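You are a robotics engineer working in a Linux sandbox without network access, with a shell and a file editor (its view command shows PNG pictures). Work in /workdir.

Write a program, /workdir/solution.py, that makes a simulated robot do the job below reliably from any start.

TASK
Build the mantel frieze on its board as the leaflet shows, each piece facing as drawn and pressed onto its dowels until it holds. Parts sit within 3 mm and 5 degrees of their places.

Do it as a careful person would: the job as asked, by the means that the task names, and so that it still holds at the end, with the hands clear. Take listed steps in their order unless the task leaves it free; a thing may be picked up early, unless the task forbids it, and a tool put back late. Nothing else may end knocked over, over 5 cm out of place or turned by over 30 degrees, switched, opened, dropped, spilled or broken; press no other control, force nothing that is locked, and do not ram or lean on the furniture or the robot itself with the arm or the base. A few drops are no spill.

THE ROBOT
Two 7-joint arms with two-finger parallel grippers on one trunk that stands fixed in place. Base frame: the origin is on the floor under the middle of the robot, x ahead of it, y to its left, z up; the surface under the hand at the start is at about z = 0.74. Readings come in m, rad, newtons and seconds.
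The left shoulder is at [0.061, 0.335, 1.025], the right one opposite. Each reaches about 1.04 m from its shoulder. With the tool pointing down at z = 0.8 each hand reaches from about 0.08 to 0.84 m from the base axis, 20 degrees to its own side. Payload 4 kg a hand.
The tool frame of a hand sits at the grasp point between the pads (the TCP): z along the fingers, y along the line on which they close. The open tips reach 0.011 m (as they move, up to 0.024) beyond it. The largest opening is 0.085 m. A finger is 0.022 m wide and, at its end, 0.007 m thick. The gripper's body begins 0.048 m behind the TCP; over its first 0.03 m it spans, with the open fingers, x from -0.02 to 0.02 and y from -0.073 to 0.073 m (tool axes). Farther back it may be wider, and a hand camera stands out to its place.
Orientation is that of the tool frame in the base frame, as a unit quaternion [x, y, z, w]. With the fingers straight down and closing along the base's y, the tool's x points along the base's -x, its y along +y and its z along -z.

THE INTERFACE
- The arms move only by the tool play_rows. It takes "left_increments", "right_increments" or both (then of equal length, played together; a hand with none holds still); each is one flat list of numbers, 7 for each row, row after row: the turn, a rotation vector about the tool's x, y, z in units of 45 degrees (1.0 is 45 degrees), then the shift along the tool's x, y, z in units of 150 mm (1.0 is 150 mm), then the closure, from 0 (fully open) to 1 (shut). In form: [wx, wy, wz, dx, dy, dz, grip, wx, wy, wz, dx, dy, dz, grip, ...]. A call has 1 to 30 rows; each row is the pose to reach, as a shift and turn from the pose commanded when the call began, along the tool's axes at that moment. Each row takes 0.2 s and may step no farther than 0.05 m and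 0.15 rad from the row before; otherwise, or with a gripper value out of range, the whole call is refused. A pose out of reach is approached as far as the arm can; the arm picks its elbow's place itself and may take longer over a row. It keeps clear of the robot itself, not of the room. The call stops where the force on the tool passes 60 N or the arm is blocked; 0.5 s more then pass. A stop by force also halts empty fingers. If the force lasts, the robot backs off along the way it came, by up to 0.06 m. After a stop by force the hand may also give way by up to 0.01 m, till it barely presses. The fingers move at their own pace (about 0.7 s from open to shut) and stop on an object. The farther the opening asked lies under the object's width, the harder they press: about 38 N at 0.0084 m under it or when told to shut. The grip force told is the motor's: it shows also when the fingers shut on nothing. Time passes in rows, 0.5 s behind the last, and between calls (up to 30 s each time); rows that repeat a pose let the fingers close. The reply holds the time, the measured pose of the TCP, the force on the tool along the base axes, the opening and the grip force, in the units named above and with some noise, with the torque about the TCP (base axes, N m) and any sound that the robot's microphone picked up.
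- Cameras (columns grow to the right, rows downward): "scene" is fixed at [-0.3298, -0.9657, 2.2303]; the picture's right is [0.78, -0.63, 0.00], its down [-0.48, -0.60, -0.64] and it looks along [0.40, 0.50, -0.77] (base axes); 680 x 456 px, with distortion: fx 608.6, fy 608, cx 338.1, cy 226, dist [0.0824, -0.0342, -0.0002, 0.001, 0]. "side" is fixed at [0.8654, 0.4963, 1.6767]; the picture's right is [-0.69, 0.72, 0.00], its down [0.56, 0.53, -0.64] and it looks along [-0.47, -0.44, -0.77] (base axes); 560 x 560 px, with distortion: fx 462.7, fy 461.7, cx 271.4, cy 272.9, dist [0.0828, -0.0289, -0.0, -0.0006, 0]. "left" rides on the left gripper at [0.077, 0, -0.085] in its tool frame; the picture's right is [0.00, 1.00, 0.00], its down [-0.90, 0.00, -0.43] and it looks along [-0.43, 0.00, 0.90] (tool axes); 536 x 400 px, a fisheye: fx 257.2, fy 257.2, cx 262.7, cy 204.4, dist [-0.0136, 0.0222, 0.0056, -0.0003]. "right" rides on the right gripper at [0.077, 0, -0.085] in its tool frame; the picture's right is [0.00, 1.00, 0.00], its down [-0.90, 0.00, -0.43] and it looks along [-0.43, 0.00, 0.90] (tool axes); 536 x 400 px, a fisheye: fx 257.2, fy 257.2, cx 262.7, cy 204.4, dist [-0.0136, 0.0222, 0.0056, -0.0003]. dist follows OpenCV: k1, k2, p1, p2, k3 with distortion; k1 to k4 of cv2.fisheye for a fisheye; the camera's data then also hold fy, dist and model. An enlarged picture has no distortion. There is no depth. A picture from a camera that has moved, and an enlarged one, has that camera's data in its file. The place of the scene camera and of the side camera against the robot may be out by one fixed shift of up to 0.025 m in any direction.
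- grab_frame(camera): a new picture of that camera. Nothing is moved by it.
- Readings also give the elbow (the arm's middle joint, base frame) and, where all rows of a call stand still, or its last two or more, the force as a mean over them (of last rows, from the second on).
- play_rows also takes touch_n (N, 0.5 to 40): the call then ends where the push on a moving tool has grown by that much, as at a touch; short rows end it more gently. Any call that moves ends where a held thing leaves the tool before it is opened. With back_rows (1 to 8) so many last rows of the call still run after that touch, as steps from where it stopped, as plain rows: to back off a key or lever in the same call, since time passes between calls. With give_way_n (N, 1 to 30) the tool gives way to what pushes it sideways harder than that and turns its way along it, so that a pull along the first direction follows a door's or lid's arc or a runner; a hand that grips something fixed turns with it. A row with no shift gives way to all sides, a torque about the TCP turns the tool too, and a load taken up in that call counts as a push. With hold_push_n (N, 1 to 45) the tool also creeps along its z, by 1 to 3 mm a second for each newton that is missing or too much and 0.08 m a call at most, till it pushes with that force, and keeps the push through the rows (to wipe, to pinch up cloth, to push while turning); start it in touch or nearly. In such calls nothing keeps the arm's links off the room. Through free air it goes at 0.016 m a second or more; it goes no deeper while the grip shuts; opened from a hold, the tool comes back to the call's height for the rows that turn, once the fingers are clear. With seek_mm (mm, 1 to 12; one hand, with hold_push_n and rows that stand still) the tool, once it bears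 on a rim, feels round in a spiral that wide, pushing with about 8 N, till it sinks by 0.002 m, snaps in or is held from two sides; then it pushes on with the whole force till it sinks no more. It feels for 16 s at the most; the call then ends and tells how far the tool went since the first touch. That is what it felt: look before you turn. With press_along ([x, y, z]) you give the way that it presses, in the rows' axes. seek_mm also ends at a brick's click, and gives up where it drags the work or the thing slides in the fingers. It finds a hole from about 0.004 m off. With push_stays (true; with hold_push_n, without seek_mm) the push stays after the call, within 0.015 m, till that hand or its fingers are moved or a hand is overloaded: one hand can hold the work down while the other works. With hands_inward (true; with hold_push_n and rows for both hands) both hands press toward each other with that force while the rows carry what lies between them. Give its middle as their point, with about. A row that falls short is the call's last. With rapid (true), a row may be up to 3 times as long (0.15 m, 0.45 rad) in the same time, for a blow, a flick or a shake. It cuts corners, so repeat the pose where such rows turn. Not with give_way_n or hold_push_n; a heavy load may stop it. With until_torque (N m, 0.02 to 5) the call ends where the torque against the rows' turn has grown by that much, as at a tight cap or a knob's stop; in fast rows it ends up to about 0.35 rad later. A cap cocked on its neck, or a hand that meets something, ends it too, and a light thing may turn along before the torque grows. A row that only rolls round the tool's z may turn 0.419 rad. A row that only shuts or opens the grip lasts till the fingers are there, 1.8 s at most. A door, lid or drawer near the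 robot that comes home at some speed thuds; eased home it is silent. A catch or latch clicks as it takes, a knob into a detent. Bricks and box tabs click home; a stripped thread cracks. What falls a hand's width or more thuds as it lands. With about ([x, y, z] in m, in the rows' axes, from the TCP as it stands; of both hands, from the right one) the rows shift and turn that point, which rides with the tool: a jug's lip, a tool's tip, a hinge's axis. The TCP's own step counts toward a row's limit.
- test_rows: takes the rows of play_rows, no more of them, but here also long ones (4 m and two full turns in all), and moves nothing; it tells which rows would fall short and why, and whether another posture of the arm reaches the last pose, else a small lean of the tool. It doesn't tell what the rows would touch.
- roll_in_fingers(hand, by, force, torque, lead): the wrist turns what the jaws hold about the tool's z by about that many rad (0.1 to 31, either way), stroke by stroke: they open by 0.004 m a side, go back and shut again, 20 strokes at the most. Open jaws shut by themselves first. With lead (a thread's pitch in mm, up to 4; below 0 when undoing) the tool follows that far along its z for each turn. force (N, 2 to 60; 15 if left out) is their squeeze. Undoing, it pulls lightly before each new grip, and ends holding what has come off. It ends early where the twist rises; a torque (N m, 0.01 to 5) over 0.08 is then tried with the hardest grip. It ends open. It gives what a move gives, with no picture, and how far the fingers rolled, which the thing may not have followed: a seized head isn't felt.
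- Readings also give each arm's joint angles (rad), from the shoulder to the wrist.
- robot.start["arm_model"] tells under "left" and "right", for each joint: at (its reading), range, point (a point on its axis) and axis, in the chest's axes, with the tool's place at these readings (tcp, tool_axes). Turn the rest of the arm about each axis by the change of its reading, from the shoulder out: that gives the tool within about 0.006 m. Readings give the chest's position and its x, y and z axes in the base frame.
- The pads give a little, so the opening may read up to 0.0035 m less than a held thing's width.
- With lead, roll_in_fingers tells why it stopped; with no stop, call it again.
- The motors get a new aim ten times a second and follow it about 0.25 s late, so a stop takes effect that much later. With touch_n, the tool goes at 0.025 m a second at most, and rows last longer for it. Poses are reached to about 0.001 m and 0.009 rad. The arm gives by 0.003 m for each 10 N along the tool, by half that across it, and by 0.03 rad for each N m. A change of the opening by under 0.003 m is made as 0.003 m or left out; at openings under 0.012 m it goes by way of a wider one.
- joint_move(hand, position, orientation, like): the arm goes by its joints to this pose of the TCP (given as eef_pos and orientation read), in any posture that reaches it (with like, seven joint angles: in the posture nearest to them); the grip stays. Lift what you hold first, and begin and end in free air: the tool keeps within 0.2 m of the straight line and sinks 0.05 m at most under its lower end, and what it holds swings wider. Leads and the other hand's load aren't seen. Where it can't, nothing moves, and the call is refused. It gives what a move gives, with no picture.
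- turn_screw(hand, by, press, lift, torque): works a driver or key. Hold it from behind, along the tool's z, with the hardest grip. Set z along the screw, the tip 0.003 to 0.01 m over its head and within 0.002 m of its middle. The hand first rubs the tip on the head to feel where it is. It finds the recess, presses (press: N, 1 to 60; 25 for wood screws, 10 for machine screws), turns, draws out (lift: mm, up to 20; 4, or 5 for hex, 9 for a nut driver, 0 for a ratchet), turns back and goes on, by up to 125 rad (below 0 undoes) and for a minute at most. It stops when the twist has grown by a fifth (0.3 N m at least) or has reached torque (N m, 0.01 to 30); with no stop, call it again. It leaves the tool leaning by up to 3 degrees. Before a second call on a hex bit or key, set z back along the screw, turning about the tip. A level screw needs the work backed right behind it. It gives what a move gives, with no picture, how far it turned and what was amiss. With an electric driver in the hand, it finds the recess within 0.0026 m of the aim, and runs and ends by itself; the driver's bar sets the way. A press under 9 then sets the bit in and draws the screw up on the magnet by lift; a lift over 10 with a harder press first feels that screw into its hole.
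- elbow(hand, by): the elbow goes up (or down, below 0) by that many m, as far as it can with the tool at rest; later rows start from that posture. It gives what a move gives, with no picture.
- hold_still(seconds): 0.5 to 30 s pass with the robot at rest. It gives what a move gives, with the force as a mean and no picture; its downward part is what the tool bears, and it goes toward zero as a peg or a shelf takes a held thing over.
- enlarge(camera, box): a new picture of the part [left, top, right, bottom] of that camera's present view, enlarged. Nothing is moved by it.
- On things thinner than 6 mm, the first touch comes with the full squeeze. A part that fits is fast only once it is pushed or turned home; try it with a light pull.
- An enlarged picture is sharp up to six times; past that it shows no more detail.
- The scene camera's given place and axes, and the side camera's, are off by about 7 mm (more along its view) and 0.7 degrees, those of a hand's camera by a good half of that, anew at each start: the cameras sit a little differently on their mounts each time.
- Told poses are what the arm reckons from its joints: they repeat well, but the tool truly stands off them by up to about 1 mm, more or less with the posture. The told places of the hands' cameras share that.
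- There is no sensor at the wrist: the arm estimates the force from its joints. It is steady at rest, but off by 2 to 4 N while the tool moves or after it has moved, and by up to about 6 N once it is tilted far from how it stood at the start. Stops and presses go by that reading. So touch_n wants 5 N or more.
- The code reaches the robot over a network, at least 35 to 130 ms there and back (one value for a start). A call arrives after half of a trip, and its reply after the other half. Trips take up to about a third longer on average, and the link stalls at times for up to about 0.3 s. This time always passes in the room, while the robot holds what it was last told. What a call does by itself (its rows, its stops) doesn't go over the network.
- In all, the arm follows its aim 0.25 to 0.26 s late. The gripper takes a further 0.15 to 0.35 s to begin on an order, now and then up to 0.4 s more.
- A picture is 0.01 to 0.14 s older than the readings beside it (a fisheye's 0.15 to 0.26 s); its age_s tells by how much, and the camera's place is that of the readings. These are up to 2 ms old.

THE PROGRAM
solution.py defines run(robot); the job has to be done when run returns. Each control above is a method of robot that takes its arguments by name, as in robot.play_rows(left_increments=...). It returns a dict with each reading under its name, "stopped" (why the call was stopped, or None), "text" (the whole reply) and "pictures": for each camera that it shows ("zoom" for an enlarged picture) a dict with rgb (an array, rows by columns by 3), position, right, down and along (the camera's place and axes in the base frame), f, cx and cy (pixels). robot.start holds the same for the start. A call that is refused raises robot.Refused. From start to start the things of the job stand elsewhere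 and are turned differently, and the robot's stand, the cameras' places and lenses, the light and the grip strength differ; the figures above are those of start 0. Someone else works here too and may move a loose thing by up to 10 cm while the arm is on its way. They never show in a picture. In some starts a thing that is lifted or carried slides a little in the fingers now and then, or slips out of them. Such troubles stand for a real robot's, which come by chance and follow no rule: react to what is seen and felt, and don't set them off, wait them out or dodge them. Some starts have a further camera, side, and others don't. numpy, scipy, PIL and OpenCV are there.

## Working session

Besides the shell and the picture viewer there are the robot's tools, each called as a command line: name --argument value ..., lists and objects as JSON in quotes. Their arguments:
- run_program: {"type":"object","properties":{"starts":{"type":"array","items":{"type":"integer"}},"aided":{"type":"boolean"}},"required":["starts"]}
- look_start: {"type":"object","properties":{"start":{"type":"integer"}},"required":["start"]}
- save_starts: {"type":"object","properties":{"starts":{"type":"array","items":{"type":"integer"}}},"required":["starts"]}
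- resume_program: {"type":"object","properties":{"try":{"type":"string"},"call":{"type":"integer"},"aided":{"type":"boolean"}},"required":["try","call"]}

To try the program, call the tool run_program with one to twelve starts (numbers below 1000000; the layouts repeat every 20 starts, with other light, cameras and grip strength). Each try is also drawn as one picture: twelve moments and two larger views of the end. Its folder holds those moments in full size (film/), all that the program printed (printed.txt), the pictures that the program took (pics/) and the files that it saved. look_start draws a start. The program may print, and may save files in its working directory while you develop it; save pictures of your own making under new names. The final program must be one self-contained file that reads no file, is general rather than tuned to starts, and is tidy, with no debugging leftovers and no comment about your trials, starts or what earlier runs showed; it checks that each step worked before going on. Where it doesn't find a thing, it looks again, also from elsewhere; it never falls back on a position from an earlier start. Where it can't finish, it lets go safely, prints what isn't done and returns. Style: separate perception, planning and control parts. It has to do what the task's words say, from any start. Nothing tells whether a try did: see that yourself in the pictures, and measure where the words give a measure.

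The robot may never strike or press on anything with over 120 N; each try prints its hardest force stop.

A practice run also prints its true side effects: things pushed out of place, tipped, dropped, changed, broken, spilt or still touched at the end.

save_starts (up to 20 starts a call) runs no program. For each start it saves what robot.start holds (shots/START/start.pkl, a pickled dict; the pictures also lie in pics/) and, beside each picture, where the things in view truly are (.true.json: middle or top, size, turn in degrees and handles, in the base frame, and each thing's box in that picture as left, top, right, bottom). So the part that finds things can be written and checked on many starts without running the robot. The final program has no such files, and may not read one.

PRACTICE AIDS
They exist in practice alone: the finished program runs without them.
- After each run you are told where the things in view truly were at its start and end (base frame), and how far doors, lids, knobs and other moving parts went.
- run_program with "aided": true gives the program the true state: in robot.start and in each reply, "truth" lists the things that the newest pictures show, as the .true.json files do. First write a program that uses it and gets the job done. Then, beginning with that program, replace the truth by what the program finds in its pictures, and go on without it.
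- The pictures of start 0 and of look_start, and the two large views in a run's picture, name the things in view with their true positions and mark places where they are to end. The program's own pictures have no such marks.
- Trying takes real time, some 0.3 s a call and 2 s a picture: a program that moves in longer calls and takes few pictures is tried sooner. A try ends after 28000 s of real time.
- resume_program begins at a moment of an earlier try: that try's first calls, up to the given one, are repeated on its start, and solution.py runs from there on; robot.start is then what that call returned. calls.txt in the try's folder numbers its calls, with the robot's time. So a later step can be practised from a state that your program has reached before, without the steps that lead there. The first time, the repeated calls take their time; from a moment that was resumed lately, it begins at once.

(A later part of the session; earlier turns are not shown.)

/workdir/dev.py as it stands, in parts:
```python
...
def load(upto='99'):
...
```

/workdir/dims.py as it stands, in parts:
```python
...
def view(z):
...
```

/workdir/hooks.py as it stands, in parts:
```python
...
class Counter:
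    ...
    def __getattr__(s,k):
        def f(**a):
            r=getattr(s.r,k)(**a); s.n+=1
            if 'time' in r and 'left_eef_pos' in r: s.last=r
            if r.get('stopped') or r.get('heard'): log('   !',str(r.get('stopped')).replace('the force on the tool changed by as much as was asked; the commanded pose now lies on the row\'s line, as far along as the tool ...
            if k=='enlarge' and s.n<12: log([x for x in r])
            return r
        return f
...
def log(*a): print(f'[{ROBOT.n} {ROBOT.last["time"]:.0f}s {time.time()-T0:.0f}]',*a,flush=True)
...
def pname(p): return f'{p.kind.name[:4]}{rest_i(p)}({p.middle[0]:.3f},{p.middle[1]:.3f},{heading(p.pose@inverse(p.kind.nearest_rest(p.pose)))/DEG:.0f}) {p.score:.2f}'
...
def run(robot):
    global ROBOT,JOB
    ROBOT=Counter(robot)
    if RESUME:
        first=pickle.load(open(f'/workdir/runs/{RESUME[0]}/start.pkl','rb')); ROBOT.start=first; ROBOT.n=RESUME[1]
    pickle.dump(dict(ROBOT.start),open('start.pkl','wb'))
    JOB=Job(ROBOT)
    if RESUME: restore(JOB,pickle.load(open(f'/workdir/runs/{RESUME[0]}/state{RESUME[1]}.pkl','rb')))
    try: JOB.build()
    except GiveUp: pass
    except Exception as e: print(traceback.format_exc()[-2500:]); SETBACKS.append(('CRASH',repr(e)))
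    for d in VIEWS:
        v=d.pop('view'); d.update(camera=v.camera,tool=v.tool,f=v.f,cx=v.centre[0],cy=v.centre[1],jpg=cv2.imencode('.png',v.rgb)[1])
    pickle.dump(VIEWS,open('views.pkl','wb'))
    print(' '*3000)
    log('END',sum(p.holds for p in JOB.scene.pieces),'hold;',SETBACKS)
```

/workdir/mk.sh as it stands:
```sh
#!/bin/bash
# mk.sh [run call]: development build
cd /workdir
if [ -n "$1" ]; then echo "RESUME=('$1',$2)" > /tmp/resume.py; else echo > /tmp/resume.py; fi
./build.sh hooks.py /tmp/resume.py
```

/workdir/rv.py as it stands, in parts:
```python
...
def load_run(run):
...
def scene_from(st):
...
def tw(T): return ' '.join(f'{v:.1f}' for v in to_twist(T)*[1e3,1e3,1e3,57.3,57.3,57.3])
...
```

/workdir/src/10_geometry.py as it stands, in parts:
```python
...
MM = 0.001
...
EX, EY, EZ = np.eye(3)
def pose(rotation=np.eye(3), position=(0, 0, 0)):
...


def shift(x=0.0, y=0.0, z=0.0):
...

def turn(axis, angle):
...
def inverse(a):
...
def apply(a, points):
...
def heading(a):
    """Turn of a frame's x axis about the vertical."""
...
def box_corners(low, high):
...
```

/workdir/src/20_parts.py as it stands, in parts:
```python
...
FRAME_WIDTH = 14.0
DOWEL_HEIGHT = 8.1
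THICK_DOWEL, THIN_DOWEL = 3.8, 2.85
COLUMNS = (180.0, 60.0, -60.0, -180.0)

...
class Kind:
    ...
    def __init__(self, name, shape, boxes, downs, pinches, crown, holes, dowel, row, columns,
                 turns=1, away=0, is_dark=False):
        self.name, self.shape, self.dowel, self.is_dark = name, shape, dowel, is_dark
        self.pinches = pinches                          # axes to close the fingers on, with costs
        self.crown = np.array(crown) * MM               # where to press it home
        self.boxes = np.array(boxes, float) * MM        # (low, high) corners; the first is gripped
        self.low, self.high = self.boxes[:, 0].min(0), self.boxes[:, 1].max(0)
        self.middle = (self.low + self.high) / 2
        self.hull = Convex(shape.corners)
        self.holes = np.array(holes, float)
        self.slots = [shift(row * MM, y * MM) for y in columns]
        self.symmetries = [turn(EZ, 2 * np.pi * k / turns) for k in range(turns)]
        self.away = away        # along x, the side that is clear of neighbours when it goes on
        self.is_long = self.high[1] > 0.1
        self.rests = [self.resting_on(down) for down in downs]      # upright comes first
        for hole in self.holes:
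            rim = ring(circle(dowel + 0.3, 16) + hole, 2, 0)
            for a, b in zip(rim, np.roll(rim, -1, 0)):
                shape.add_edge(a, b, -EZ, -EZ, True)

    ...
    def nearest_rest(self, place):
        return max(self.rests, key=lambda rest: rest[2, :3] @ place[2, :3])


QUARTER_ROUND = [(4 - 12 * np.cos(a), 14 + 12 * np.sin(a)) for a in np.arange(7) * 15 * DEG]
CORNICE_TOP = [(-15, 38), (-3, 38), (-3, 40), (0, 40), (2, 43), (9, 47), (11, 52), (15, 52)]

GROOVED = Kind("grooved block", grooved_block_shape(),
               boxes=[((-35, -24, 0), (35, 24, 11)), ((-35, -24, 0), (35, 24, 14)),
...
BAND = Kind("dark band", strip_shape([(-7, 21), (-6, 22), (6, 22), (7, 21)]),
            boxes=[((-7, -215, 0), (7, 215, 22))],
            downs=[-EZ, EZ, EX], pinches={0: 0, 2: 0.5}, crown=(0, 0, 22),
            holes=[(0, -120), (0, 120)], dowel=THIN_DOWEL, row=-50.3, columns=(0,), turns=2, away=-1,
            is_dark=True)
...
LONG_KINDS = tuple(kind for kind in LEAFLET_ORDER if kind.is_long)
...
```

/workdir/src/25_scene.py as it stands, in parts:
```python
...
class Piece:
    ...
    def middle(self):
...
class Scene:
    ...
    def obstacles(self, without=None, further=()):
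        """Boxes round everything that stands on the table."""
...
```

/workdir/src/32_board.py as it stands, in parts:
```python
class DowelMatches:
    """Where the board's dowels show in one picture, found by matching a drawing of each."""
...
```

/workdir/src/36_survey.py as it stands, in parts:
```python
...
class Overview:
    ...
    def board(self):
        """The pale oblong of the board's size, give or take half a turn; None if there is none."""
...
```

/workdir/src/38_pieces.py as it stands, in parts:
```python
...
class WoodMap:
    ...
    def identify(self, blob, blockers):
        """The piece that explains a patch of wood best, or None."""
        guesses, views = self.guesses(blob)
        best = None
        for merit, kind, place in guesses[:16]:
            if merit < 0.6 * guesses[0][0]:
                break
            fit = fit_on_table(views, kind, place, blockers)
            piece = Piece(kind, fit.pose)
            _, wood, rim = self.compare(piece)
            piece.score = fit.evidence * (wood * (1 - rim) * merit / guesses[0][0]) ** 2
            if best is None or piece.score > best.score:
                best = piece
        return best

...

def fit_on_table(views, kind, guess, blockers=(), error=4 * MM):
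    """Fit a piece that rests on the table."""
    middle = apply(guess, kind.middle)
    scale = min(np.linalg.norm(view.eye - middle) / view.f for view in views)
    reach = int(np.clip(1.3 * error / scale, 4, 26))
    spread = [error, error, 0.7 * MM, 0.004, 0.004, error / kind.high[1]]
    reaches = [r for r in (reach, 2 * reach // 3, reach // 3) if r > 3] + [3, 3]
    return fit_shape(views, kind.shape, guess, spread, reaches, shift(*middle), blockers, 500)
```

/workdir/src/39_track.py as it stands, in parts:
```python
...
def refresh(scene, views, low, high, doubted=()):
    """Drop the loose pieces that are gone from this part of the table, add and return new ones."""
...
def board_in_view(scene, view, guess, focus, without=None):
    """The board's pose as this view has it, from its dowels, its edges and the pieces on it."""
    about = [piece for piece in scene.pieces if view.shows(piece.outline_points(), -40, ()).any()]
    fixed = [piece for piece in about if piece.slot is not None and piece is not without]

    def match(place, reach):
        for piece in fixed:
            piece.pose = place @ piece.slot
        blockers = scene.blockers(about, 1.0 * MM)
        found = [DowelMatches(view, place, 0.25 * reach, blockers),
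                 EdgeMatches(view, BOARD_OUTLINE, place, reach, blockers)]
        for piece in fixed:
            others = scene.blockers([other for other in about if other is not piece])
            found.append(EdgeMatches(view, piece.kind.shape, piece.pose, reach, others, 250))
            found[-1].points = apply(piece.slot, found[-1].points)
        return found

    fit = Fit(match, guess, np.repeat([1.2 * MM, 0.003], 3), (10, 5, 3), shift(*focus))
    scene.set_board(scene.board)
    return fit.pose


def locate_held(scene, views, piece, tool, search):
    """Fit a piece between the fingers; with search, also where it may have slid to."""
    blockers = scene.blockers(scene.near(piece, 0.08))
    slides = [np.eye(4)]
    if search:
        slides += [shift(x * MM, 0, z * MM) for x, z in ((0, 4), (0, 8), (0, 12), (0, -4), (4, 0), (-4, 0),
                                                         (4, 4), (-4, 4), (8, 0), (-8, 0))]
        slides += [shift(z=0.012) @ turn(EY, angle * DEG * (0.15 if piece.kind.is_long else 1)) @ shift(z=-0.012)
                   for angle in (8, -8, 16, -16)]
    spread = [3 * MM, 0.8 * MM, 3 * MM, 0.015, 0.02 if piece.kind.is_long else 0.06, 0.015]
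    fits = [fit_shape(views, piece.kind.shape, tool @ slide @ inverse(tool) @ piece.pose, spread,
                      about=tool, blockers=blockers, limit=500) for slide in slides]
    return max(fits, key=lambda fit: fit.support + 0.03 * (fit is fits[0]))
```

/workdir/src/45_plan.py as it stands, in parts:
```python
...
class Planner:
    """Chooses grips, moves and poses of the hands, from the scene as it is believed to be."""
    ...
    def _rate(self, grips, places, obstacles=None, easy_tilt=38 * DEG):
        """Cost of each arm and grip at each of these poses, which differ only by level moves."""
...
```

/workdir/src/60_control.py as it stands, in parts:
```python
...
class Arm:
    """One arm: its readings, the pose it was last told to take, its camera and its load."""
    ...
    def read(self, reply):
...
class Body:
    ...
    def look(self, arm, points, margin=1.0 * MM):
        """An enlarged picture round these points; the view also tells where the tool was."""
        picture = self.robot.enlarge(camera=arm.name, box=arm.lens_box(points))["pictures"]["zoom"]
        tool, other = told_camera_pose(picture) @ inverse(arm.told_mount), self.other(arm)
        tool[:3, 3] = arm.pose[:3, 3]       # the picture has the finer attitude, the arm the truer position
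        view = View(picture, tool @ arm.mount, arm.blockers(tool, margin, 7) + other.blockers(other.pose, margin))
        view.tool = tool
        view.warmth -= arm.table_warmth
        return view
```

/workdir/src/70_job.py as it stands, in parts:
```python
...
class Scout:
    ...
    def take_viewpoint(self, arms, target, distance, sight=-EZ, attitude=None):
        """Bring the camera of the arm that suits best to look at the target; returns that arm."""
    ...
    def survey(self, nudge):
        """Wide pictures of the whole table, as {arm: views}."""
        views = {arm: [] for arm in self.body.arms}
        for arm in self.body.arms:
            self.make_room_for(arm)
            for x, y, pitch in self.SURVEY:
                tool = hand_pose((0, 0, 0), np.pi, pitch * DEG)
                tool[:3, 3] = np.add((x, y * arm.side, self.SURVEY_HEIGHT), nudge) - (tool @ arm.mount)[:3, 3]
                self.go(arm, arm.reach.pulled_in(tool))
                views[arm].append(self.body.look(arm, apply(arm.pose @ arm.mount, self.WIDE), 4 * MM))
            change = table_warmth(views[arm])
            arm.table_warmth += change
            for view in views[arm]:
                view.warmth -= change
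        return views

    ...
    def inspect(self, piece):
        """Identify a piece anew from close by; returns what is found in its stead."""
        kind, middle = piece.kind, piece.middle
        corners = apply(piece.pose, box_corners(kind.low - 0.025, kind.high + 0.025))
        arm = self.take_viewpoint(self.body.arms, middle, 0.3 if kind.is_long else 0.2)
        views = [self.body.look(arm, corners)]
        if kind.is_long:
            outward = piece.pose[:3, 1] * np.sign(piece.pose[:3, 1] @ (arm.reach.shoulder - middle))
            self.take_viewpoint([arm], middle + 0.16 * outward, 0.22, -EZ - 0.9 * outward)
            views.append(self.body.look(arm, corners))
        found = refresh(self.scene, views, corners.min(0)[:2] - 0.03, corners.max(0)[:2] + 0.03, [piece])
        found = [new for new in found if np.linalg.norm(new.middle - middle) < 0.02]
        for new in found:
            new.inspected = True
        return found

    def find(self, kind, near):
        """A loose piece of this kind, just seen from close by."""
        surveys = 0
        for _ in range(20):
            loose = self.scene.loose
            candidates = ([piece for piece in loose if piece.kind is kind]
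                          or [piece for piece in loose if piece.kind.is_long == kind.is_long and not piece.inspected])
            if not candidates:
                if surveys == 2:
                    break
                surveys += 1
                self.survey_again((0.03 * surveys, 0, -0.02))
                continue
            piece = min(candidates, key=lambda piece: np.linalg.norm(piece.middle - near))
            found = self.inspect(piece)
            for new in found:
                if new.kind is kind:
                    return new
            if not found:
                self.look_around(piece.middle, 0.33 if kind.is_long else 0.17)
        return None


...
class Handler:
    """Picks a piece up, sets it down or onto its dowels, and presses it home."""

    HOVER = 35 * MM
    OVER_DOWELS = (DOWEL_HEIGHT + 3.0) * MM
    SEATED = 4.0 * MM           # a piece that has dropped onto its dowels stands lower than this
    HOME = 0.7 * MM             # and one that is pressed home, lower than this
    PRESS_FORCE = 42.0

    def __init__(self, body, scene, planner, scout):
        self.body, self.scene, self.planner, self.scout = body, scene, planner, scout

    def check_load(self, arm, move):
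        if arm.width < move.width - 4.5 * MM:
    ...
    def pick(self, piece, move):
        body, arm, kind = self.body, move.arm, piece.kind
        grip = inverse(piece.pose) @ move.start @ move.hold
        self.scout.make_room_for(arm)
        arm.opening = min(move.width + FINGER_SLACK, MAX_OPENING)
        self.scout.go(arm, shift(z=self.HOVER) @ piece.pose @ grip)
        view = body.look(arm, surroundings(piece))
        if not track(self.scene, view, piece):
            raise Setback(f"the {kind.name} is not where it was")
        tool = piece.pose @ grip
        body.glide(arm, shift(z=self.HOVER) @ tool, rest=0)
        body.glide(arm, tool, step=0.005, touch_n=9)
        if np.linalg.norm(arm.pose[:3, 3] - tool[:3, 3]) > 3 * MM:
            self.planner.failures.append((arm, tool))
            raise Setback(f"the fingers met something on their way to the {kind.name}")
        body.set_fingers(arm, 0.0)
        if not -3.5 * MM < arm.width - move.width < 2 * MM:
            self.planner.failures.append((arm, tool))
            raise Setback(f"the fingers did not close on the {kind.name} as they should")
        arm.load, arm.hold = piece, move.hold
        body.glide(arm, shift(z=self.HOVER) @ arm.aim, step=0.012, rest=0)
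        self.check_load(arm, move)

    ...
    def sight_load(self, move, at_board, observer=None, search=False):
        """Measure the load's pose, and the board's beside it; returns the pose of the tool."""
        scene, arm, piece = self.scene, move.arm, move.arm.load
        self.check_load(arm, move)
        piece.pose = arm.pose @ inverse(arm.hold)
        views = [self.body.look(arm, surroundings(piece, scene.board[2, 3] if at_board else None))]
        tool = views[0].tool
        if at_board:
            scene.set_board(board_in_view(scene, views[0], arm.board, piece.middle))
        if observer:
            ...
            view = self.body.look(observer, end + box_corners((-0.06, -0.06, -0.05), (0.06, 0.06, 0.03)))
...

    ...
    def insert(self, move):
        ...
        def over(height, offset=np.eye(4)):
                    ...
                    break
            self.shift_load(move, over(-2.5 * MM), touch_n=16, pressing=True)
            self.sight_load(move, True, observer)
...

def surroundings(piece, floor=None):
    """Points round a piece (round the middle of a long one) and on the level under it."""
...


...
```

View /workdir/v/a.png

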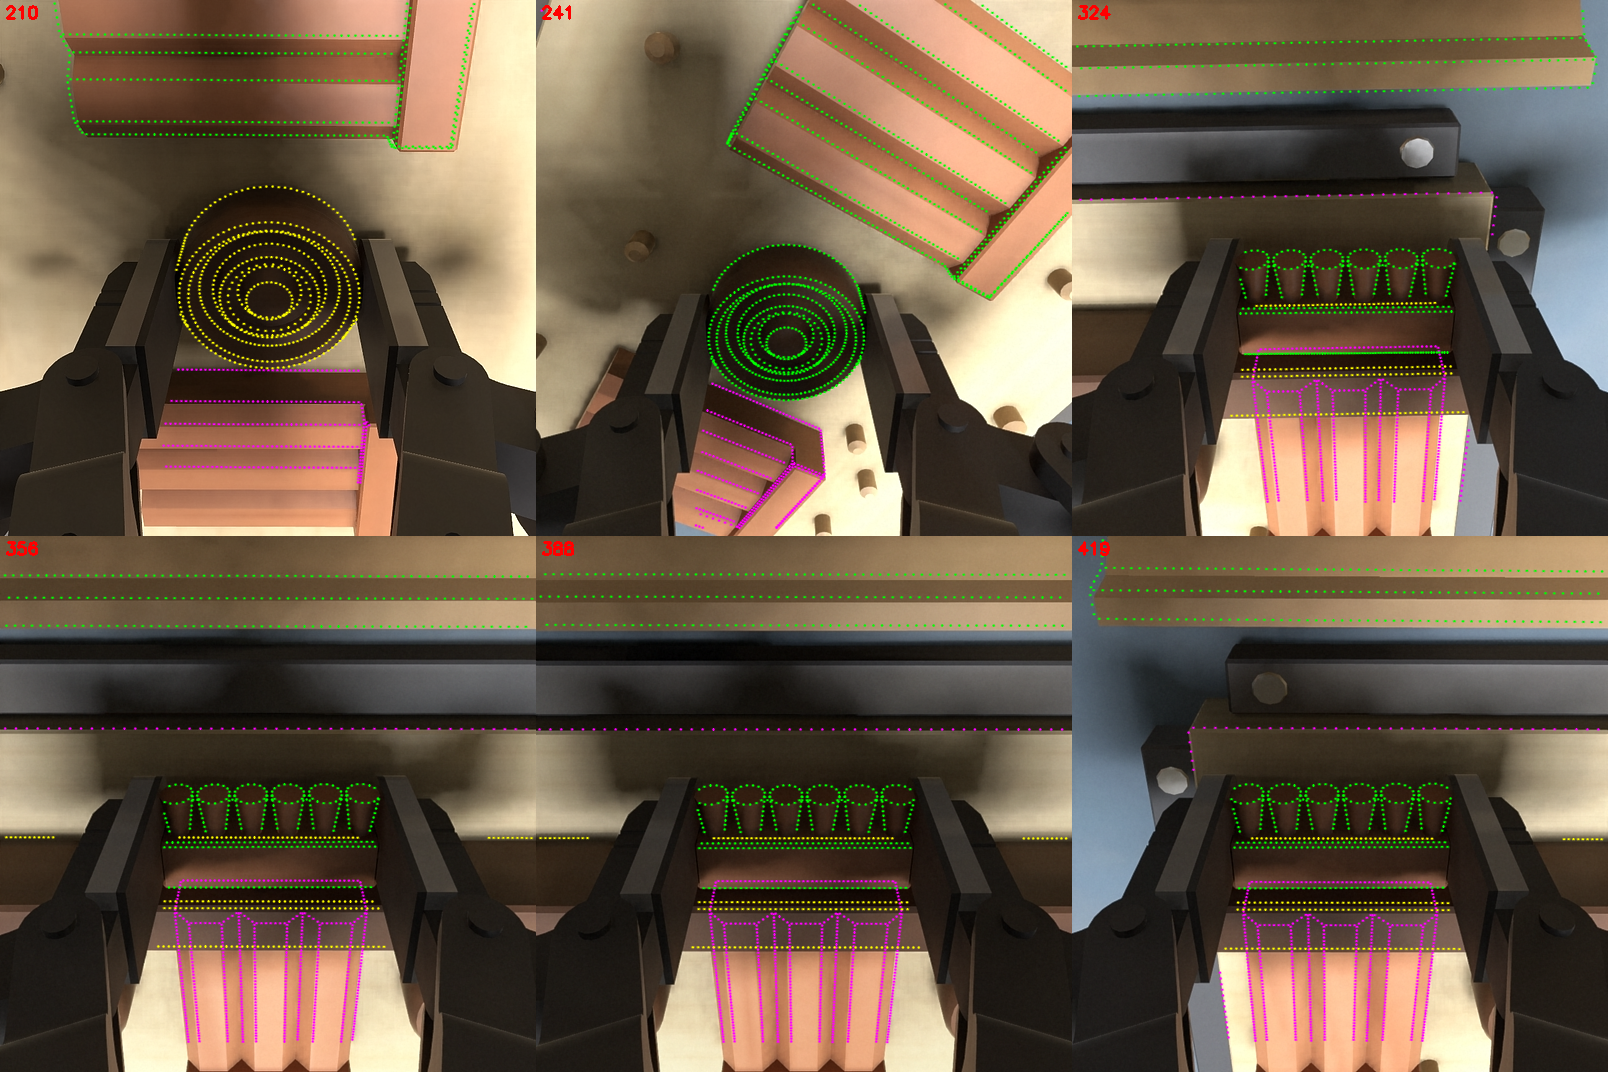

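```bash
cd /workdir; python3 - <<'E'
def sub(f,*pairs):
    s=open(f).read()
    for a,b in zip(pairs[::2],pairs[1::2]):
        assert a in s,(f,a)
        s=s.replace(a,b)
    open(f,'w').write(s)
open('sub.py','w').write('''def sub(f,*pairs):
    s=open(f).read()
    for a,b in zip(pairs[::2],pairs[1::2]):
        assert a in s,(f,a)
        s=s.replace(a,b)
    open(f,'w').write(s)
def between(f,a,b):
    s=open(f).read(); i=s.index(a); return s[i:s.index(b,i)] if b else s[i:]
''')
from sub import *
sub('src/20_parts.py',
"DOWEL_HEIGHT = 8.1\n","DOWEL_HEIGHT = 8.1\nHOME_HEIGHT = 0.4           # of the underside of a piece that is pressed home\n",
"shift(row * MM, y * MM) for y in columns","shift(row * MM, y * MM, HOME_HEIGHT * MM) for y in columns",
"""        return max(self.rests, key=lambda rest: rest[2, :3] @ place[2, :3])
""","""        return max(self.rests, key=lambda rest: rest[2, :3] @ place[2, :3])

    def settled(self, place, height):
        \"\"\"The pose nearest to this one in which the piece rests on a level top at that height.\"\"\"
        rest = self.nearest_rest(place)
        return shift(*apply(place, self.middle)[:2], height) @ turn(EZ, heading(place @ inverse(rest))) @ rest
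""")
sub('src/38_pieces.py',"piece = Piece(kind, fit.pose)\n","piece = Piece(kind, kind.settled(fit.pose, self.scene.table_height))\n",
"""def fit_on_table(""","""def read_profile(piece, end_view, views, height):
    \"\"\"Tell from its end face which strip this is, how it lies and which way it faces.\"\"\"
    along = np.arctan2(piece.pose[1, 1], piece.pose[0, 1])
    best = -1
    for kind, yaw in itertools.product(LONG_KINDS, (along - np.pi / 2, along + np.pi / 2)):
        for rest in kind.rests:
            fit = fit_on_table([end_view], kind, shift(*piece.middle[:2], height) @ turn(EZ, yaw) @ rest)
            on_end = np.abs(fit.matches[0].points[:, 1]) > kind.high[1] - 0.1 * MM
            merit = fit.agreement[on_end].sum() / (on_end.sum() + 10) + 0.3 * fit.support
            if merit > best:
                best, found = merit, (kind, kind.settled(fit.pose, height))
    piece.kind = found[0]
    piece.pose = piece.kind.settled(fit_on_table(views, *found).pose, height)


def fit_on_table(""")
sub('src/39_track.py',"np.repeat([1.2 * MM, 0.003], 3), (10, 5, 3)","[1.2 * MM, 1.2 * MM, 0.4 * MM, 0.0015, 0.0015, 0.003], (7, 4, 3)",
"DowelMatches(view, place, 0.25 * reach, blockers)","DowelMatches(view, place, 0.35 * reach, blockers)",
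"about=tool, blockers=blockers, limit=500)","(10, 6, 4, 3), tool, blockers, 500)")
sub('src/60_control.py',"""        view.warmth -= arm.table_warmth
        return view
""","""        view.warmth -= arm.table_warmth
        return view

    def look_ahead(self, arm, field, margin=1.0 * MM):
        \"\"\"A picture of a field that is given in the camera's own frame.\"\"\"
        return self.look(arm, apply(arm.pose @ arm.mount, field), margin)
""")
f='src/70_job.py'
sub(f,"self.body.look(arm, apply(arm.pose @ arm.mount, self.WIDE), 4 * MM)","self.body.look_ahead(arm, self.WIDE, 4 * MM)",
between(f,"        if kind.is_long:\n            outward","    def find("),
"""        found = refresh(self.scene, views, corners.min(0)[:2] - 0.03, corners.max(0)[:2] + 0.03, [piece])
        found = [new for new in found if np.linalg.norm(new.middle - middle) < 0.02]
        for new in found:
            if new.kind.is_long:
                outward = new.pose[:3, 1] * np.sign(new.pose[:3, 1] @ (arm.reach.shoulder - middle))
                end = new.middle + new.kind.high[1] * outward
                self.take_viewpoint([arm], end, 0.19, -EZ - 1.1 * outward)
                end_view = self.body.look(arm, end + box_corners((-0.035,) * 3, (0.035,) * 3))
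                read_profile(new, end_view, views, self.scene.table_height)
            new.inspected = True
        return found

""",
"view = body.look(arm, surroundings(piece))","view = body.look_ahead(arm, self.CLOSE)",
"views = [self.body.look(arm, surroundings(piece, scene.board[2, 3] if at_board else None))]","views = [self.body.look_ahead(arm, self.CLOSE)]",
between(f,"def surroundings(","# ====="),"",
"    HOVER = 35 * MM\n","    CLOSE = box_corners((-0.7, -0.65, 1), (0.7, 0.65, 1))        # in the camera's frame\n    HOVER = 35 * MM\n",
"OVER_DOWELS = (DOWEL_HEIGHT + 3.0) * MM","OVER_DOWELS = (DOWEL_HEIGHT + 2.5) * MM",
"SEATED = 4.0 * MM ","SEATED = 3.5 * MM ","over(-2.5 * MM)","over(-3 * MM)")
sub('hooks.py',"\n            if k=='enlarge' and s.n<12: log([x for x in r])","",
"LAST={}\n","LAST={}\nhook(G,'read_profile',lambda r,p,*a: log('profile',pname(p)))\n",
"print(' '*3000)","print(' '*2800)")
E
./mk.sh
```

```text
(no output)
```

run_program --starts '[0,2,3,4,5,6]'

```text
start 0: the program ran to its end; ended at 496 s after 272 calls; force stops 0; side effects: none; picture: runs/018_start0/film.png
truly, at the start (base frame, m): grooved block middle [0.431, 0.452, 0.748], turned 136.0 degrees; grooved block middle [0.504, 0.3, 0.748], turned -140.0 degrees; grooved block middle [0.604, 0.337, 0.748], turned 129.0 degrees; grooved block middle [0.641, 0.247, 0.748], turned 71.0 degrees; round rosette middle [0.4, 0.275, 0.747], turned -64.0 degrees; round rosette middle [0.327, 0.229, 0.747], turned 8.0 degrees; round rosette middle [0.354, 0.353, 0.747], turned -95.0 degrees; dark flat band middle [0.314, -0.102, 0.751], turned -86.0 degrees; toothed strip middle [0.403, -0.549, 0.748], turned -167.0 degrees; toothed strip middle [0.606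, -0.428, 0.748], turned 157.0 degrees; toothed strip middle [0.514, -0.381, 0.748], turned 69.0 degrees; toothed strip middle [0.509, -0.468, 0.748], turned 102.0 degrees; rounded moulding middle [0.364, -0.044, 0.753], turned -89.0 degrees; tall block middle [0.71, -0.381, 0.747], turned 68.0 degrees; tall block middle [0.415, -0.344, 0.747], turned 162.0 degrees; tall block middle [0.403, -0.448, 0.747], turned -140.0 degrees
truly, at the end (base frame, m): grooved block middle [0.552, -0.23, 0.767], turned -90.0 degrees; grooved block middle [0.552, -0.11, 0.767], turned -90.0 degrees; grooved block middle [0.552, 0.01, 0.767], turned -90.0 degrees; grooved block middle [0.552, 0.13, 0.767], turned -90.0 degrees; round rosette middle [0.552, -0.05, 0.765], turned -62.0 degrees; round rosette middle [0.552, -0.17, 0.765], turned 33.0 degrees; round rosette middle [0.552, 0.07, 0.765], turned -44.0 degrees; dark flat band middle [0.314, -0.102, 0.751], turned -86.0 degrees; toothed strip middle [0.403, -0.549, 0.748], turned -167.0 degrees; toothed strip middle [0.606, -0.428, 0.748], turned 157.0 degrees; toothed strip middle [0.514, -0.381, 0.748], turned 69.0 degrees; toothed strip middle [0.509, -0.468, 0.748], turned 102.0 degrees; rounded moulding middle [0.364, -0.044, 0.753], turned -89.0 degrees; tall block middle [0.71, -0.381, 0.747], turned 68.0 degrees; tall block middle [0.415, -0.344, 0.747], turned 162.0 degrees; tall block middle [0.403, -0.448, 0.747], turned -140.0 degrees
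                                                                                                                                                                                                                                                                                                                                                                                                                                                                                                                                                                                                                                                                                                                                                                                                                                                                                                                                                                                                                                                                                                                                                                                                                                                                                                                                                                                                                                                                                                                                                                                                                                                                                                                                                                                                                                                                                                                                                                                                                                                                                                                                                                                                                                                                                                                                                                                                                                                                                               
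[272 496s 270] END 7 hold; [(272, 'GIVEUP', 'there is no way to bring the dark band to its place')]

start 2: the program ran to its end; ended at 616 s after 345 calls; force stops 0; side effects: none; picture: runs/018_start2/film.png
truly, at the start (base frame, m): grooved block middle [0.692, 0.363, 0.748], turned -139.0 degrees; grooved block middle [0.546, 0.347, 0.748], turned -10.0 degrees; grooved block middle [0.453, 0.288, 0.748], turned -7.0 degrees; grooved block middle [0.642, 0.472, 0.748], turned 165.0 degrees; round rosette middle [0.373, 0.219, 0.747], turned 49.0 degrees; round rosette middle [0.391, 0.413, 0.747], turned 83.0 degrees; round rosette middle [0.634, 0.225, 0.747], turned 132.0 degrees; dark flat band middle [0.323, -0.085, 0.751], turned -91.0 degrees; toothed strip middle [0.625, -0.543, 0.748], turned -124.0 degrees; toothed strip middle [0.356, -0.415, 0.748], turned 88.0 degrees; toothed strip middle [0.314, -0.432, 0.748], turned 88.0 degrees; toothed strip middle [0.741, -0.343, 0.748], turned 142.0 degrees; rounded moulding middle [0.366, -0.05, 0.753], turned -90.0 degrees; tall block middle [0.497, -0.477, 0.747], turned 38.0 degrees; tall block middle [0.424, -0.366, 0.747], turned 152.0 degrees; tall block middle [0.394, -0.493, 0.747], turned 76.0 degrees
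truly, at the end (base frame, m): grooved block middle [0.552, -0.11, 0.767], turned -90.0 degrees; grooved block middle [0.552, 0.01, 0.767], turned -90.0 degrees; grooved block middle [0.552, 0.13, 0.767], turned -90.0 degrees; grooved block middle [0.552, -0.23, 0.767], turned -90.0 degrees; round rosette middle [0.552, -0.05, 0.765], turned 47.0 degrees; round rosette middle [0.552, -0.17, 0.765], turned 113.0 degrees; round rosette middle [0.552, 0.07, 0.765], turned 163.0 degrees; dark flat band middle [0.509, -0.05, 0.769], turned 90.0 degrees; toothed strip middle [0.625, -0.543, 0.748], turned -124.0 degrees; toothed strip middle [0.49, 0.13, 0.766], turned -90.0 degrees; toothed strip middle [0.314, -0.432, 0.748], turned 88.0 degrees; toothed strip middle [0.741, -0.343, 0.748], turned 142.0 degrees; rounded moulding middle [0.366, -0.05, 0.753], turned -90.0 degrees; tall block middle [0.497, -0.477, 0.747], turned 38.0 degrees; tall block middle [0.424, -0.366, 0.747], turned 152.0 degrees; tall block middle [0.394, -0.493, 0.747], turned 76.0 degrees
                                                                                                                                                                                                                                                                                                                                                                                                                                                                                                                                                                                                                                                                                                                                                                                                                                                                                                                                                                                                                                                                                                                                                                                                                                                                                                                                                                      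                                                                                                                                                                                                                                                                                                                                                                                                                                                                                                                                                                                                                                                                                                                                                                                                                                                                                                                                                                                                                                                                      
[344 616s 330] END 9 hold; [(106, 'the grooved block is not where it was'), ('CRASH', "Refused('row 1 steps farther than a row can; nothing moved')")]

start 3: the program ran to its end; ended at 507 s after 272 calls; force stops 0; side effects: none; picture: runs/018_start3/film.png
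truly, at the start (base frame, m): grooved block middle [0.594, 0.531, 0.748], turned 18.0 degrees; grooved block middle [0.371, 0.387, 0.748], turned 169.0 degrees; grooved block middle [0.487, 0.384, 0.748], turned -69.0 degrees; grooved block middle [0.704, 0.41, 0.748], turned -107.0 degrees; round rosette middle [0.291, 0.392, 0.747], turned -36.0 degrees; round rosette middle [0.438, 0.586, 0.747], turned 177.0 degrees; round rosette middle [0.358, 0.517, 0.747], turned 130.0 degrees; dark flat band middle [0.26, 0.061, 0.751], turned -90.0 degrees; toothed strip middle [0.632, -0.219, 0.748], turned -41.0 degrees; toothed strip middle [0.244, -0.187, 0.748], turned 179.0 degrees; toothed strip middle [0.264, -0.293, 0.748], turned -177.0 degrees; toothed strip middle [0.557, -0.407, 0.748], turned 96.0 degrees; rounded moulding middle [0.302, 0.026, 0.753], turned -90.0 degrees; tall block middle [0.442, -0.279, 0.747], turned -125.0 degrees; tall block middle [0.351, -0.276, 0.747], turned 174.0 degrees; tall block middle [0.348, -0.361, 0.747], turned 138.0 degrees
truly, at the end (base frame, m): grooved block middle [0.502, -0.01, 0.767], turned -90.0 degrees; grooved block middle [0.502, 0.11, 0.767], turned -90.0 degrees; grooved block middle [0.502, 0.23, 0.767], turned -89.0 degrees; grooved block middle [0.502, -0.13, 0.767], turned -90.0 degrees; round rosette middle [0.502, -0.07, 0.765], turned 165.0 degrees; round rosette middle [0.502, 0.17, 0.765], turned -165.0 degrees; round rosette middle [0.502, 0.05, 0.765], turned 130.0 degrees; dark flat band middle [0.26, 0.061, 0.751], turned -90.0 degrees; toothed strip middle [0.632, -0.219, 0.748], turned -41.0 degrees; toothed strip middle [0.244, -0.187, 0.748], turned 179.0 degrees; toothed strip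 middle [0.264, -0.293, 0.748], turned -177.0 degrees; toothed strip middle [0.557, -0.407, 0.748], turned 96.0 degrees; rounded moulding middle [0.302, 0.026, 0.753], turned -90.0 degrees; tall block middle [0.442, -0.279, 0.747], turned -125.0 degrees; tall block middle [0.351, -0.276, 0.747], turned 174.0 degrees; tall block middle [0.348, -0.361, 0.747], turned 138.0 degrees
                                                                                                                                                                                                                                                                                                                                                                                                                                                                                                                                                                                                                                                                                                                                                                                                                                                                                                                                                                                                                                                                                                                                                                                                                                                                                                                                                                                                                                                                                                                                                                                                                                                                                                                                                                                                                                                                                                                                                                                                                                                                                                  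                                                                                                                                                                                                                                                                                                                                                                                             
[272 506s 266] END 7 hold; [(272, 'GIVEUP', 'there is no way to bring the dark band to its place')]

start 4: the program ran to its end; ended at 1289 s after 739 calls; force stops 0; side effects: none; picture: runs/018_start4/film.png
truly, at the start (base frame, m): grooved block middle [0.343, 0.519, 0.748], turned 97.0 degrees; grooved block middle [0.445, 0.338, 0.748], turned -151.0 degrees; grooved block middle [0.463, 0.498, 0.748], turned 151.0 degrees; grooved block middle [0.689, 0.289, 0.748], turned -66.0 degrees; round rosette middle [0.332, 0.282, 0.747], turned 106.0 degrees; round rosette middle [0.559, 0.33, 0.747], turned 1.0 degrees; round rosette middle [0.634, 0.453, 0.747], turned -140.0 degrees; dark flat band middle [0.306, 0.012, 0.751], turned -87.0 degrees; toothed strip middle [0.387, -0.387, 0.748], turned 137.0 degrees; toothed strip middle [0.566, -0.321, 0.748], turned 69.0 degrees; toothed strip middle [0.366, -0.501, 0.748], turned -167.0 degrees; toothed strip middle [0.667, -0.296, 0.748], turned -27.0 degrees; rounded moulding middle [0.363, -0.001, 0.753], turned -90.0 degrees; tall block middle [0.481, -0.356, 0.747], turned -144.0 degrees; tall block middle [0.356, -0.306, 0.747], turned 105.0 degrees; tall block middle [0.573, -0.447, 0.747], turned 60.0 degrees
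truly, at the end (base frame, m): grooved block middle [0.551, -0.06, 0.767], turned -90.0 degrees; grooved block middle [0.552, 0.18, 0.767], turned -90.0 degrees; grooved block middle [0.551, 0.06, 0.767], turned -90.0 degrees; grooved block middle [0.551, -0.18, 0.767], turned -90.0 degrees; round rosette middle [0.551, -0.12, 0.765], turned 137.0 degrees; round rosette middle [0.552, 0.12, 0.765], turned 29.0 degrees; round rosette middle [0.551, 0.0, 0.765], turned -135.0 degrees; dark flat band middle [0.509, 0.0, 0.769], turned 90.0 degrees; toothed strip middle [0.49, 0.18, 0.766], turned -90.0 degrees; toothed strip middle [0.49, -0.06, 0.766], turned -90.0 degrees; toothed strip middle [0.49, 0.06, 0.766], turned -90.0 degrees; toothed strip middle [0.49, -0.18, 0.766], turned -90.0 degrees; rounded moulding middle [0.595, 0.0, 0.771], turned -90.0 degrees; tall block middle [0.611, -0.18, 0.775], turned -90.0 degrees; tall block middle [0.611, 0.18, 0.775], turned 90.0 degrees; tall block middle [0.611, 0.06, 0.775], turned -90.0 degrees
                                                                                                                                                                                                                                                                                                                                                                                                                                                                                                                                                                                                                                                                                                                                                                                                                                                                                                                                                                                                                                                                                                                                                                                                                                                                                                                                                                                      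                                                                                                                                                                                                                                                                                                                                                                                                                                                                                                                                                                                                                                                                                                                                                                                                                                                                                                                                                                                                                                                                                                                                                                             
[739 1289s 625] END 18 hold; []

start 5: the program ran to its end; ended at 719 s after 350 calls; force stops 0; side effects: none; picture: runs/018_start5/film.png
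truly, at the start (base frame, m): grooved block middle [0.747, 0.282, 0.748], turned -104.0 degrees; grooved block middle [0.397, 0.438, 0.748], turned 137.0 degrees; grooved block middle [0.44, 0.294, 0.748], turned -109.0 degrees; grooved block middle [0.547, 0.474, 0.748], turned 141.0 degrees; round rosette middle [0.283, 0.28, 0.747], turned -55.0 degrees; round rosette middle [0.3, 0.365, 0.747], turned 135.0 degrees; round rosette middle [0.707, 0.4, 0.747], turned 140.0 degrees; dark flat band middle [0.332, -0.018, 0.751], turned -90.0 degrees; toothed strip middle [0.375, -0.262, 0.748], turned 103.0 degrees; toothed strip middle [0.509, -0.332, 0.748], turned -89.0 degrees; toothed strip middle [0.562, -0.365, 0.748], turned 167.0 degrees; toothed strip middle [0.414, -0.497, 0.748], turned -168.0 degrees; rounded moulding middle [0.366, 0.0, 0.753], turned -90.0 degrees; tall block middle [0.488, -0.474, 0.747], turned -69.0 degrees; tall block middle [0.334, -0.336, 0.747], turned 133.0 degrees; tall block middle [0.718, -0.4, 0.747], turned 177.0 degrees
truly, at the end (base frame, m): grooved block middle [0.552, -0.18, 0.767], turned -90.0 degrees; grooved block middle [0.552, 0.06, 0.767], turned -90.0 degrees; grooved block middle [0.552, 0.18, 0.767], turned -91.0 degrees; grooved block middle [0.552, -0.06, 0.767], turned -90.0 degrees; round rosette middle [0.283, 0.28, 0.747], turned -55.0 degrees; round rosette middle [0.552, 0.0, 0.765], turned -15.0 degrees; round rosette middle [0.552, 0.12, 0.765], turned 168.0 degrees; dark flat band middle [0.332, -0.018, 0.751], turned -90.0 degrees; toothed strip middle [0.375, -0.262, 0.748], turned 103.0 degrees; toothed strip middle [0.509, -0.332, 0.748], turned -89.0 degrees; toothed strip middle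 [0.562, -0.365, 0.748], turned 167.0 degrees; toothed strip middle [0.414, -0.497, 0.748], turned -168.0 degrees; rounded moulding middle [0.366, 0.0, 0.753], turned -90.0 degrees; tall block middle [0.488, -0.474, 0.747], turned -69.0 degrees; tall block middle [0.334, -0.336, 0.747], turned 133.0 degrees; tall block middle [0.718, -0.4, 0.747], turned 177.0 degrees
                                                                                                                                                                                                                                                                                                                                                                                                                                                                                                                                                                                                                                                                                                                                                                                                                                                                                                                                                                                                                                                                                                                                                                                                                                                                                                                                                                                                                                                                                                                                                                                                                                                                                                                                                                                                                                                                                                                                                                                                                                                                                                             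                                                                                                                                                                                                                                                                                                            
[350 718s 366] END 6 hold; [(275, 'the left hand did not get to its pose'), (276, 'the left hand did not get to its pose'), (350, 'GIVEUP', 'no rosette is to be found')]

start 6: the program ran to its end; ended at 618 s after 322 calls; force stops 0; side effects: none; picture: runs/018_start6/film.png
truly, at the start (base frame, m): grooved block middle [0.528, 0.33, 0.748], turned -139.0 degrees; grooved block middle [0.648, 0.505, 0.748], turned 135.0 degrees; grooved block middle [0.809, 0.377, 0.748], turned -166.0 degrees; grooved block middle [0.705, 0.317, 0.748], turned 173.0 degrees; round rosette middle [0.619, 0.293, 0.747], turned -11.0 degrees; round rosette middle [0.811, 0.468, 0.747], turned 114.0 degrees; round rosette middle [0.547, 0.467, 0.747], turned -111.0 degrees; dark flat band middle [0.454, 0.006, 0.751], turned -93.0 degrees; toothed strip middle [0.507, -0.426, 0.748], turned -173.0 degrees; toothed strip middle [0.876, -0.381, 0.748], turned -19.0 degrees; toothed strip middle [0.699, -0.305, 0.748], turned 57.0 degrees; toothed strip middle [0.478, -0.381, 0.748], turned -169.0 degrees; rounded moulding middle [0.503, 0.021, 0.753], turned -91.0 degrees; tall block middle [0.619, -0.394, 0.747], turned 152.0 degrees; tall block middle [0.832, -0.287, 0.747], turned -102.0 degrees; tall block middle [0.495, -0.313, 0.747], turned -9.0 degrees
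truly, at the end (base frame, m): grooved block middle [0.702, 0.18, 0.767], turned -90.0 degrees; grooved block middle [0.702, -0.18, 0.767], turned -90.0 degrees; grooved block middle [0.702, -0.06, 0.767], turned -90.0 degrees; grooved block middle [0.702, 0.06, 0.767], turned -90.0 degrees; round rosette middle [0.702, 0.12, 0.765], turned 16.0 degrees; round rosette middle [0.702, -0.12, 0.765], turned 58.0 degrees; round rosette middle [0.702, 0.0, 0.765], turned -136.0 degrees; dark flat band middle [0.454, 0.006, 0.751], turned -93.0 degrees; toothed strip middle [0.507, -0.426, 0.748], turned -173.0 degrees; toothed strip middle [0.876, -0.381, 0.748], turned -19.0 degrees; toothed strip middle [0.699, -0.305, 0.748], turned 57.0 degrees; toothed strip middle [0.478, -0.381, 0.748], turned -169.0 degrees; rounded moulding middle [0.503, 0.021, 0.753], turned -91.0 degrees; tall block middle [0.619, -0.394, 0.747], turned 152.0 degrees; tall block middle [0.832, -0.287, 0.747], turned -102.0 degrees; tall block middle [0.495, -0.313, 0.747], turned -9.0 degrees
                                                                                                                                                                                                                                                                                                                                                                                                                                                                                                                                                                                                                                                                                                                                                                                                                                                                                                                                                                                                                                                                                                                                                                                                                                                                                                                                                                 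                                                                                                                                                                                                                                                                                                                                                                                                                                                                                                                                                                                                                                                                                                                                                                                                                                                                                                                                                                                                                                                                                                                              
[322 618s 318] END 7 hold; [(322, 'GIVEUP', 'there is no way to bring the dark band to its place')]
```

```bash
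cd /workdir; cat > t6.py <<'E'
from rv import *
for run in ('018_start0','018_start3','018_start6'):
    R=load_run(run); c=max(R); sc=scene_from(R[c]['state'])
    p=min([p for p in sc.loose if p.kind.is_long],key=lambda p:p.middle[0]); p.kind=BAND
    arms=[Arm(n,pickle.load(open(f'runs/{run}/start.pkl','rb'))) for n in('left','right')]
    pl=Planner(sc,arms); print(tw(sc.board),tw(p.pose))
    ob=sc.obstacles(without=p); g=pl.grips[BAND]
    print(np.isfinite(pl._rate(g,[p.pose],ob)).sum(),np.isfinite(pl._rate(g,[sc.board@BAND.slots[0]],ob)).sum())
E
python3 t6.py; for s in 0 3 6; do grep -h "profile\|refresh" runs/018_start$s/printed.txt | tail -3 | cut -c1-150; done; grep -B12 Traceback runs/018_start2/printed.txt | cut -c1-180;  grep -A22 Traceback runs/018_start2/printed.txt | grep File | cut -c1-180; grep -B5 -A8 SETBACK runs/018_start5/printed.txt | cut -c1-180
```

```text
559.2 -50.9 758.2 -0.1 -0.0 -0.1 313.7 -102.8 739.9 -0.0 0.0 4.2
398 290
509.3 49.9 757.7 0.0 -0.0 -0.1 260.1 53.5 739.6 -0.0 0.0 0.4
358 281
709.6 -0.0 757.9 0.0 -0.1 0.0 454.2 6.1 739.9 0.0 0.0 -3.0
564 218
[268 484s 264] refresh [0, 0, 1, 4, 1, 4, 1] dark0(0.315,-0.103,4) 0.65, toot0(0.514,-0.382,-22) 0.12, toot2(0.427,0.188,-57) 0.05
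[270 491s 267] refresh [0, 0, 1, 4, 1, 3, 1] dark0(0.314,-0.103,4) 0.82
[272 496s 269] profile dark1(0.314,-0.103,-176) 0.82
[267 492s 257] refresh [0, 0, 1, 4, 1, 4, 1] dark0(0.260,0.061,-180) 0.68
[269 499s 261] refresh [0, 0, 1, 4, 1, 4, 1] dark0(0.260,0.053,0) 0.59
[272 506s 264] profile dark1(0.260,0.060,0) 0.59
[289 561s 291] refresh [0, 1, 2, 4, 0, 4, 1] rose0(0.484,-0.237,-1) 0.43
[320 612s 315] refresh [0, 0, 2, 4, 0, 4, 1] dark0(0.454,0.006,-3) 0.80
[322 618s 317] profile dark1(0.454,0.006,-3) 0.80
[312 559s 301] == checkpoint toothed strip
[316 570s 306] refresh [0, 0, 0, 4, 1, 4, 1] toot0(0.356,-0.414,178) 0.14
[316 570s 306] MOVE toothed strip right w48 tilt 10/10 to [0.496 0.13  0.759] slot
[318 575s 308] track True 0.91 0.1 0.7 0.2 -0.0 -0.0 0.0
[322 582s 310]   picked w48.1 [-2.4  1.5  0.3]
[325 590s 316]   held 0.84 slide -0.4 0.1 0.2 0.2 0.1 0.2 | at -0.6 0.5 38.3 0.1 -0.1 -0.7 |  B 1.1 -1.4 0.1 -0.0 0.0 -0.0
[328 593s 318]   held 0.90 slide 0.1 0.0 -0.2 -0.0 0.1 -0.0 | at -1.6 -0.5 10.1 -0.1 0.1 0.1 |  B 0.5 -1.2 0.3 -0.1 0.0 -0.1
[331 596s 321]   held 0.91 slide -0.0 -0.0 0.1 0.0 -0.4 -0.1 | at 0.9 0.2 0.7 -0.0 -0.4 -0.4 |  B 0.2 -1.4 0.5 -0.0 0.1 -0.1
[332 597s 322]   release  783.4:-3,1,4
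[342 611s 327]    ! None snap
[343 612s 327]   push True right tilt 8 z0 799.4  800.4:-3,-1,6 800.2:-6,-4,14 799.9:-6,-4,20 798.9:-6,-3,25
[343 612s 327] == checkpoint toothed strip
Traceback (most recent call last):
  File "solution.py", line 1998, in run
  File "solution.py", line 1912, in build
  File "solution.py", line 1944, in new
  File "solution.py", line 1871, in fit_one
  File "solution.py", line 1664, in find
  File "solution.py", line 1636, in inspect
  File "solution.py", line 1557, in take_viewpoint
  File "solution.py", line 1536, in go
  File "solution.py", line 1475, in play
  File "solution.py", line 1933, in f
[248 478s 239] refresh [0, 0, 1, 4, 1, 4, 1] tall1(0.488,-0.474,-159) 0.12
[250 481s 241] refresh [0, 0, 1, 4, 1, 4, 1] toot0(0.414,-0.498,-78) 0.15
[252 485s 243] refresh [0, 0, 1, 4, 1, 4, 1] tall1(0.718,-0.400,87) 0.12
[270 525s 270] refresh [0, 1, 2, 4, 0, 4, 1] corn0(0.406,0.008,1) 1.26, dark0(0.367,0.001,-0) 0.51, dark0(0.331,-0.018,0) 0.65, tall1(0.488,-0.474,22) 0.18, tall1(0.718,-0.400,87) 
[274 546s 277] refresh [0, 0, 2, 4, 0, 4, 1] 
[275 549s 277] SETBACK the left hand did not get to its pose
[276 551s 278] SETBACK the left hand did not get to its pose
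[280 558s 283] refresh [0, 0, 2, 4, 0, 4, 1] 
[280 558s 283] == checkpoint rosette
[284 570s 287] refresh [0, 0, 2, 4, 0, 4, 1] toot0(0.375,-0.262,-167) 0.15
[286 574s 290] refresh [0, 0, 2, 4, 0, 4, 1] tall1(0.334,-0.336,43) 0.12
[288 578s 292] refresh [0, 0, 2, 4, 0, 4, 1] toot0(0.509,-0.332,1) 0.19
[290 581s 294] refresh [0, 0, 2, 4, 0, 4, 1] toot0(0.562,-0.365,-103) 0.22
[292 585s 296] refresh [0, 0, 2, 4, 0, 4, 1] tall1(0.695,-0.304,-15) 0.12
[294 589s 298] refresh [0, 0, 2, 4, 0, 4, 1] tall1(0.488,-0.474,-159) 0.12
```

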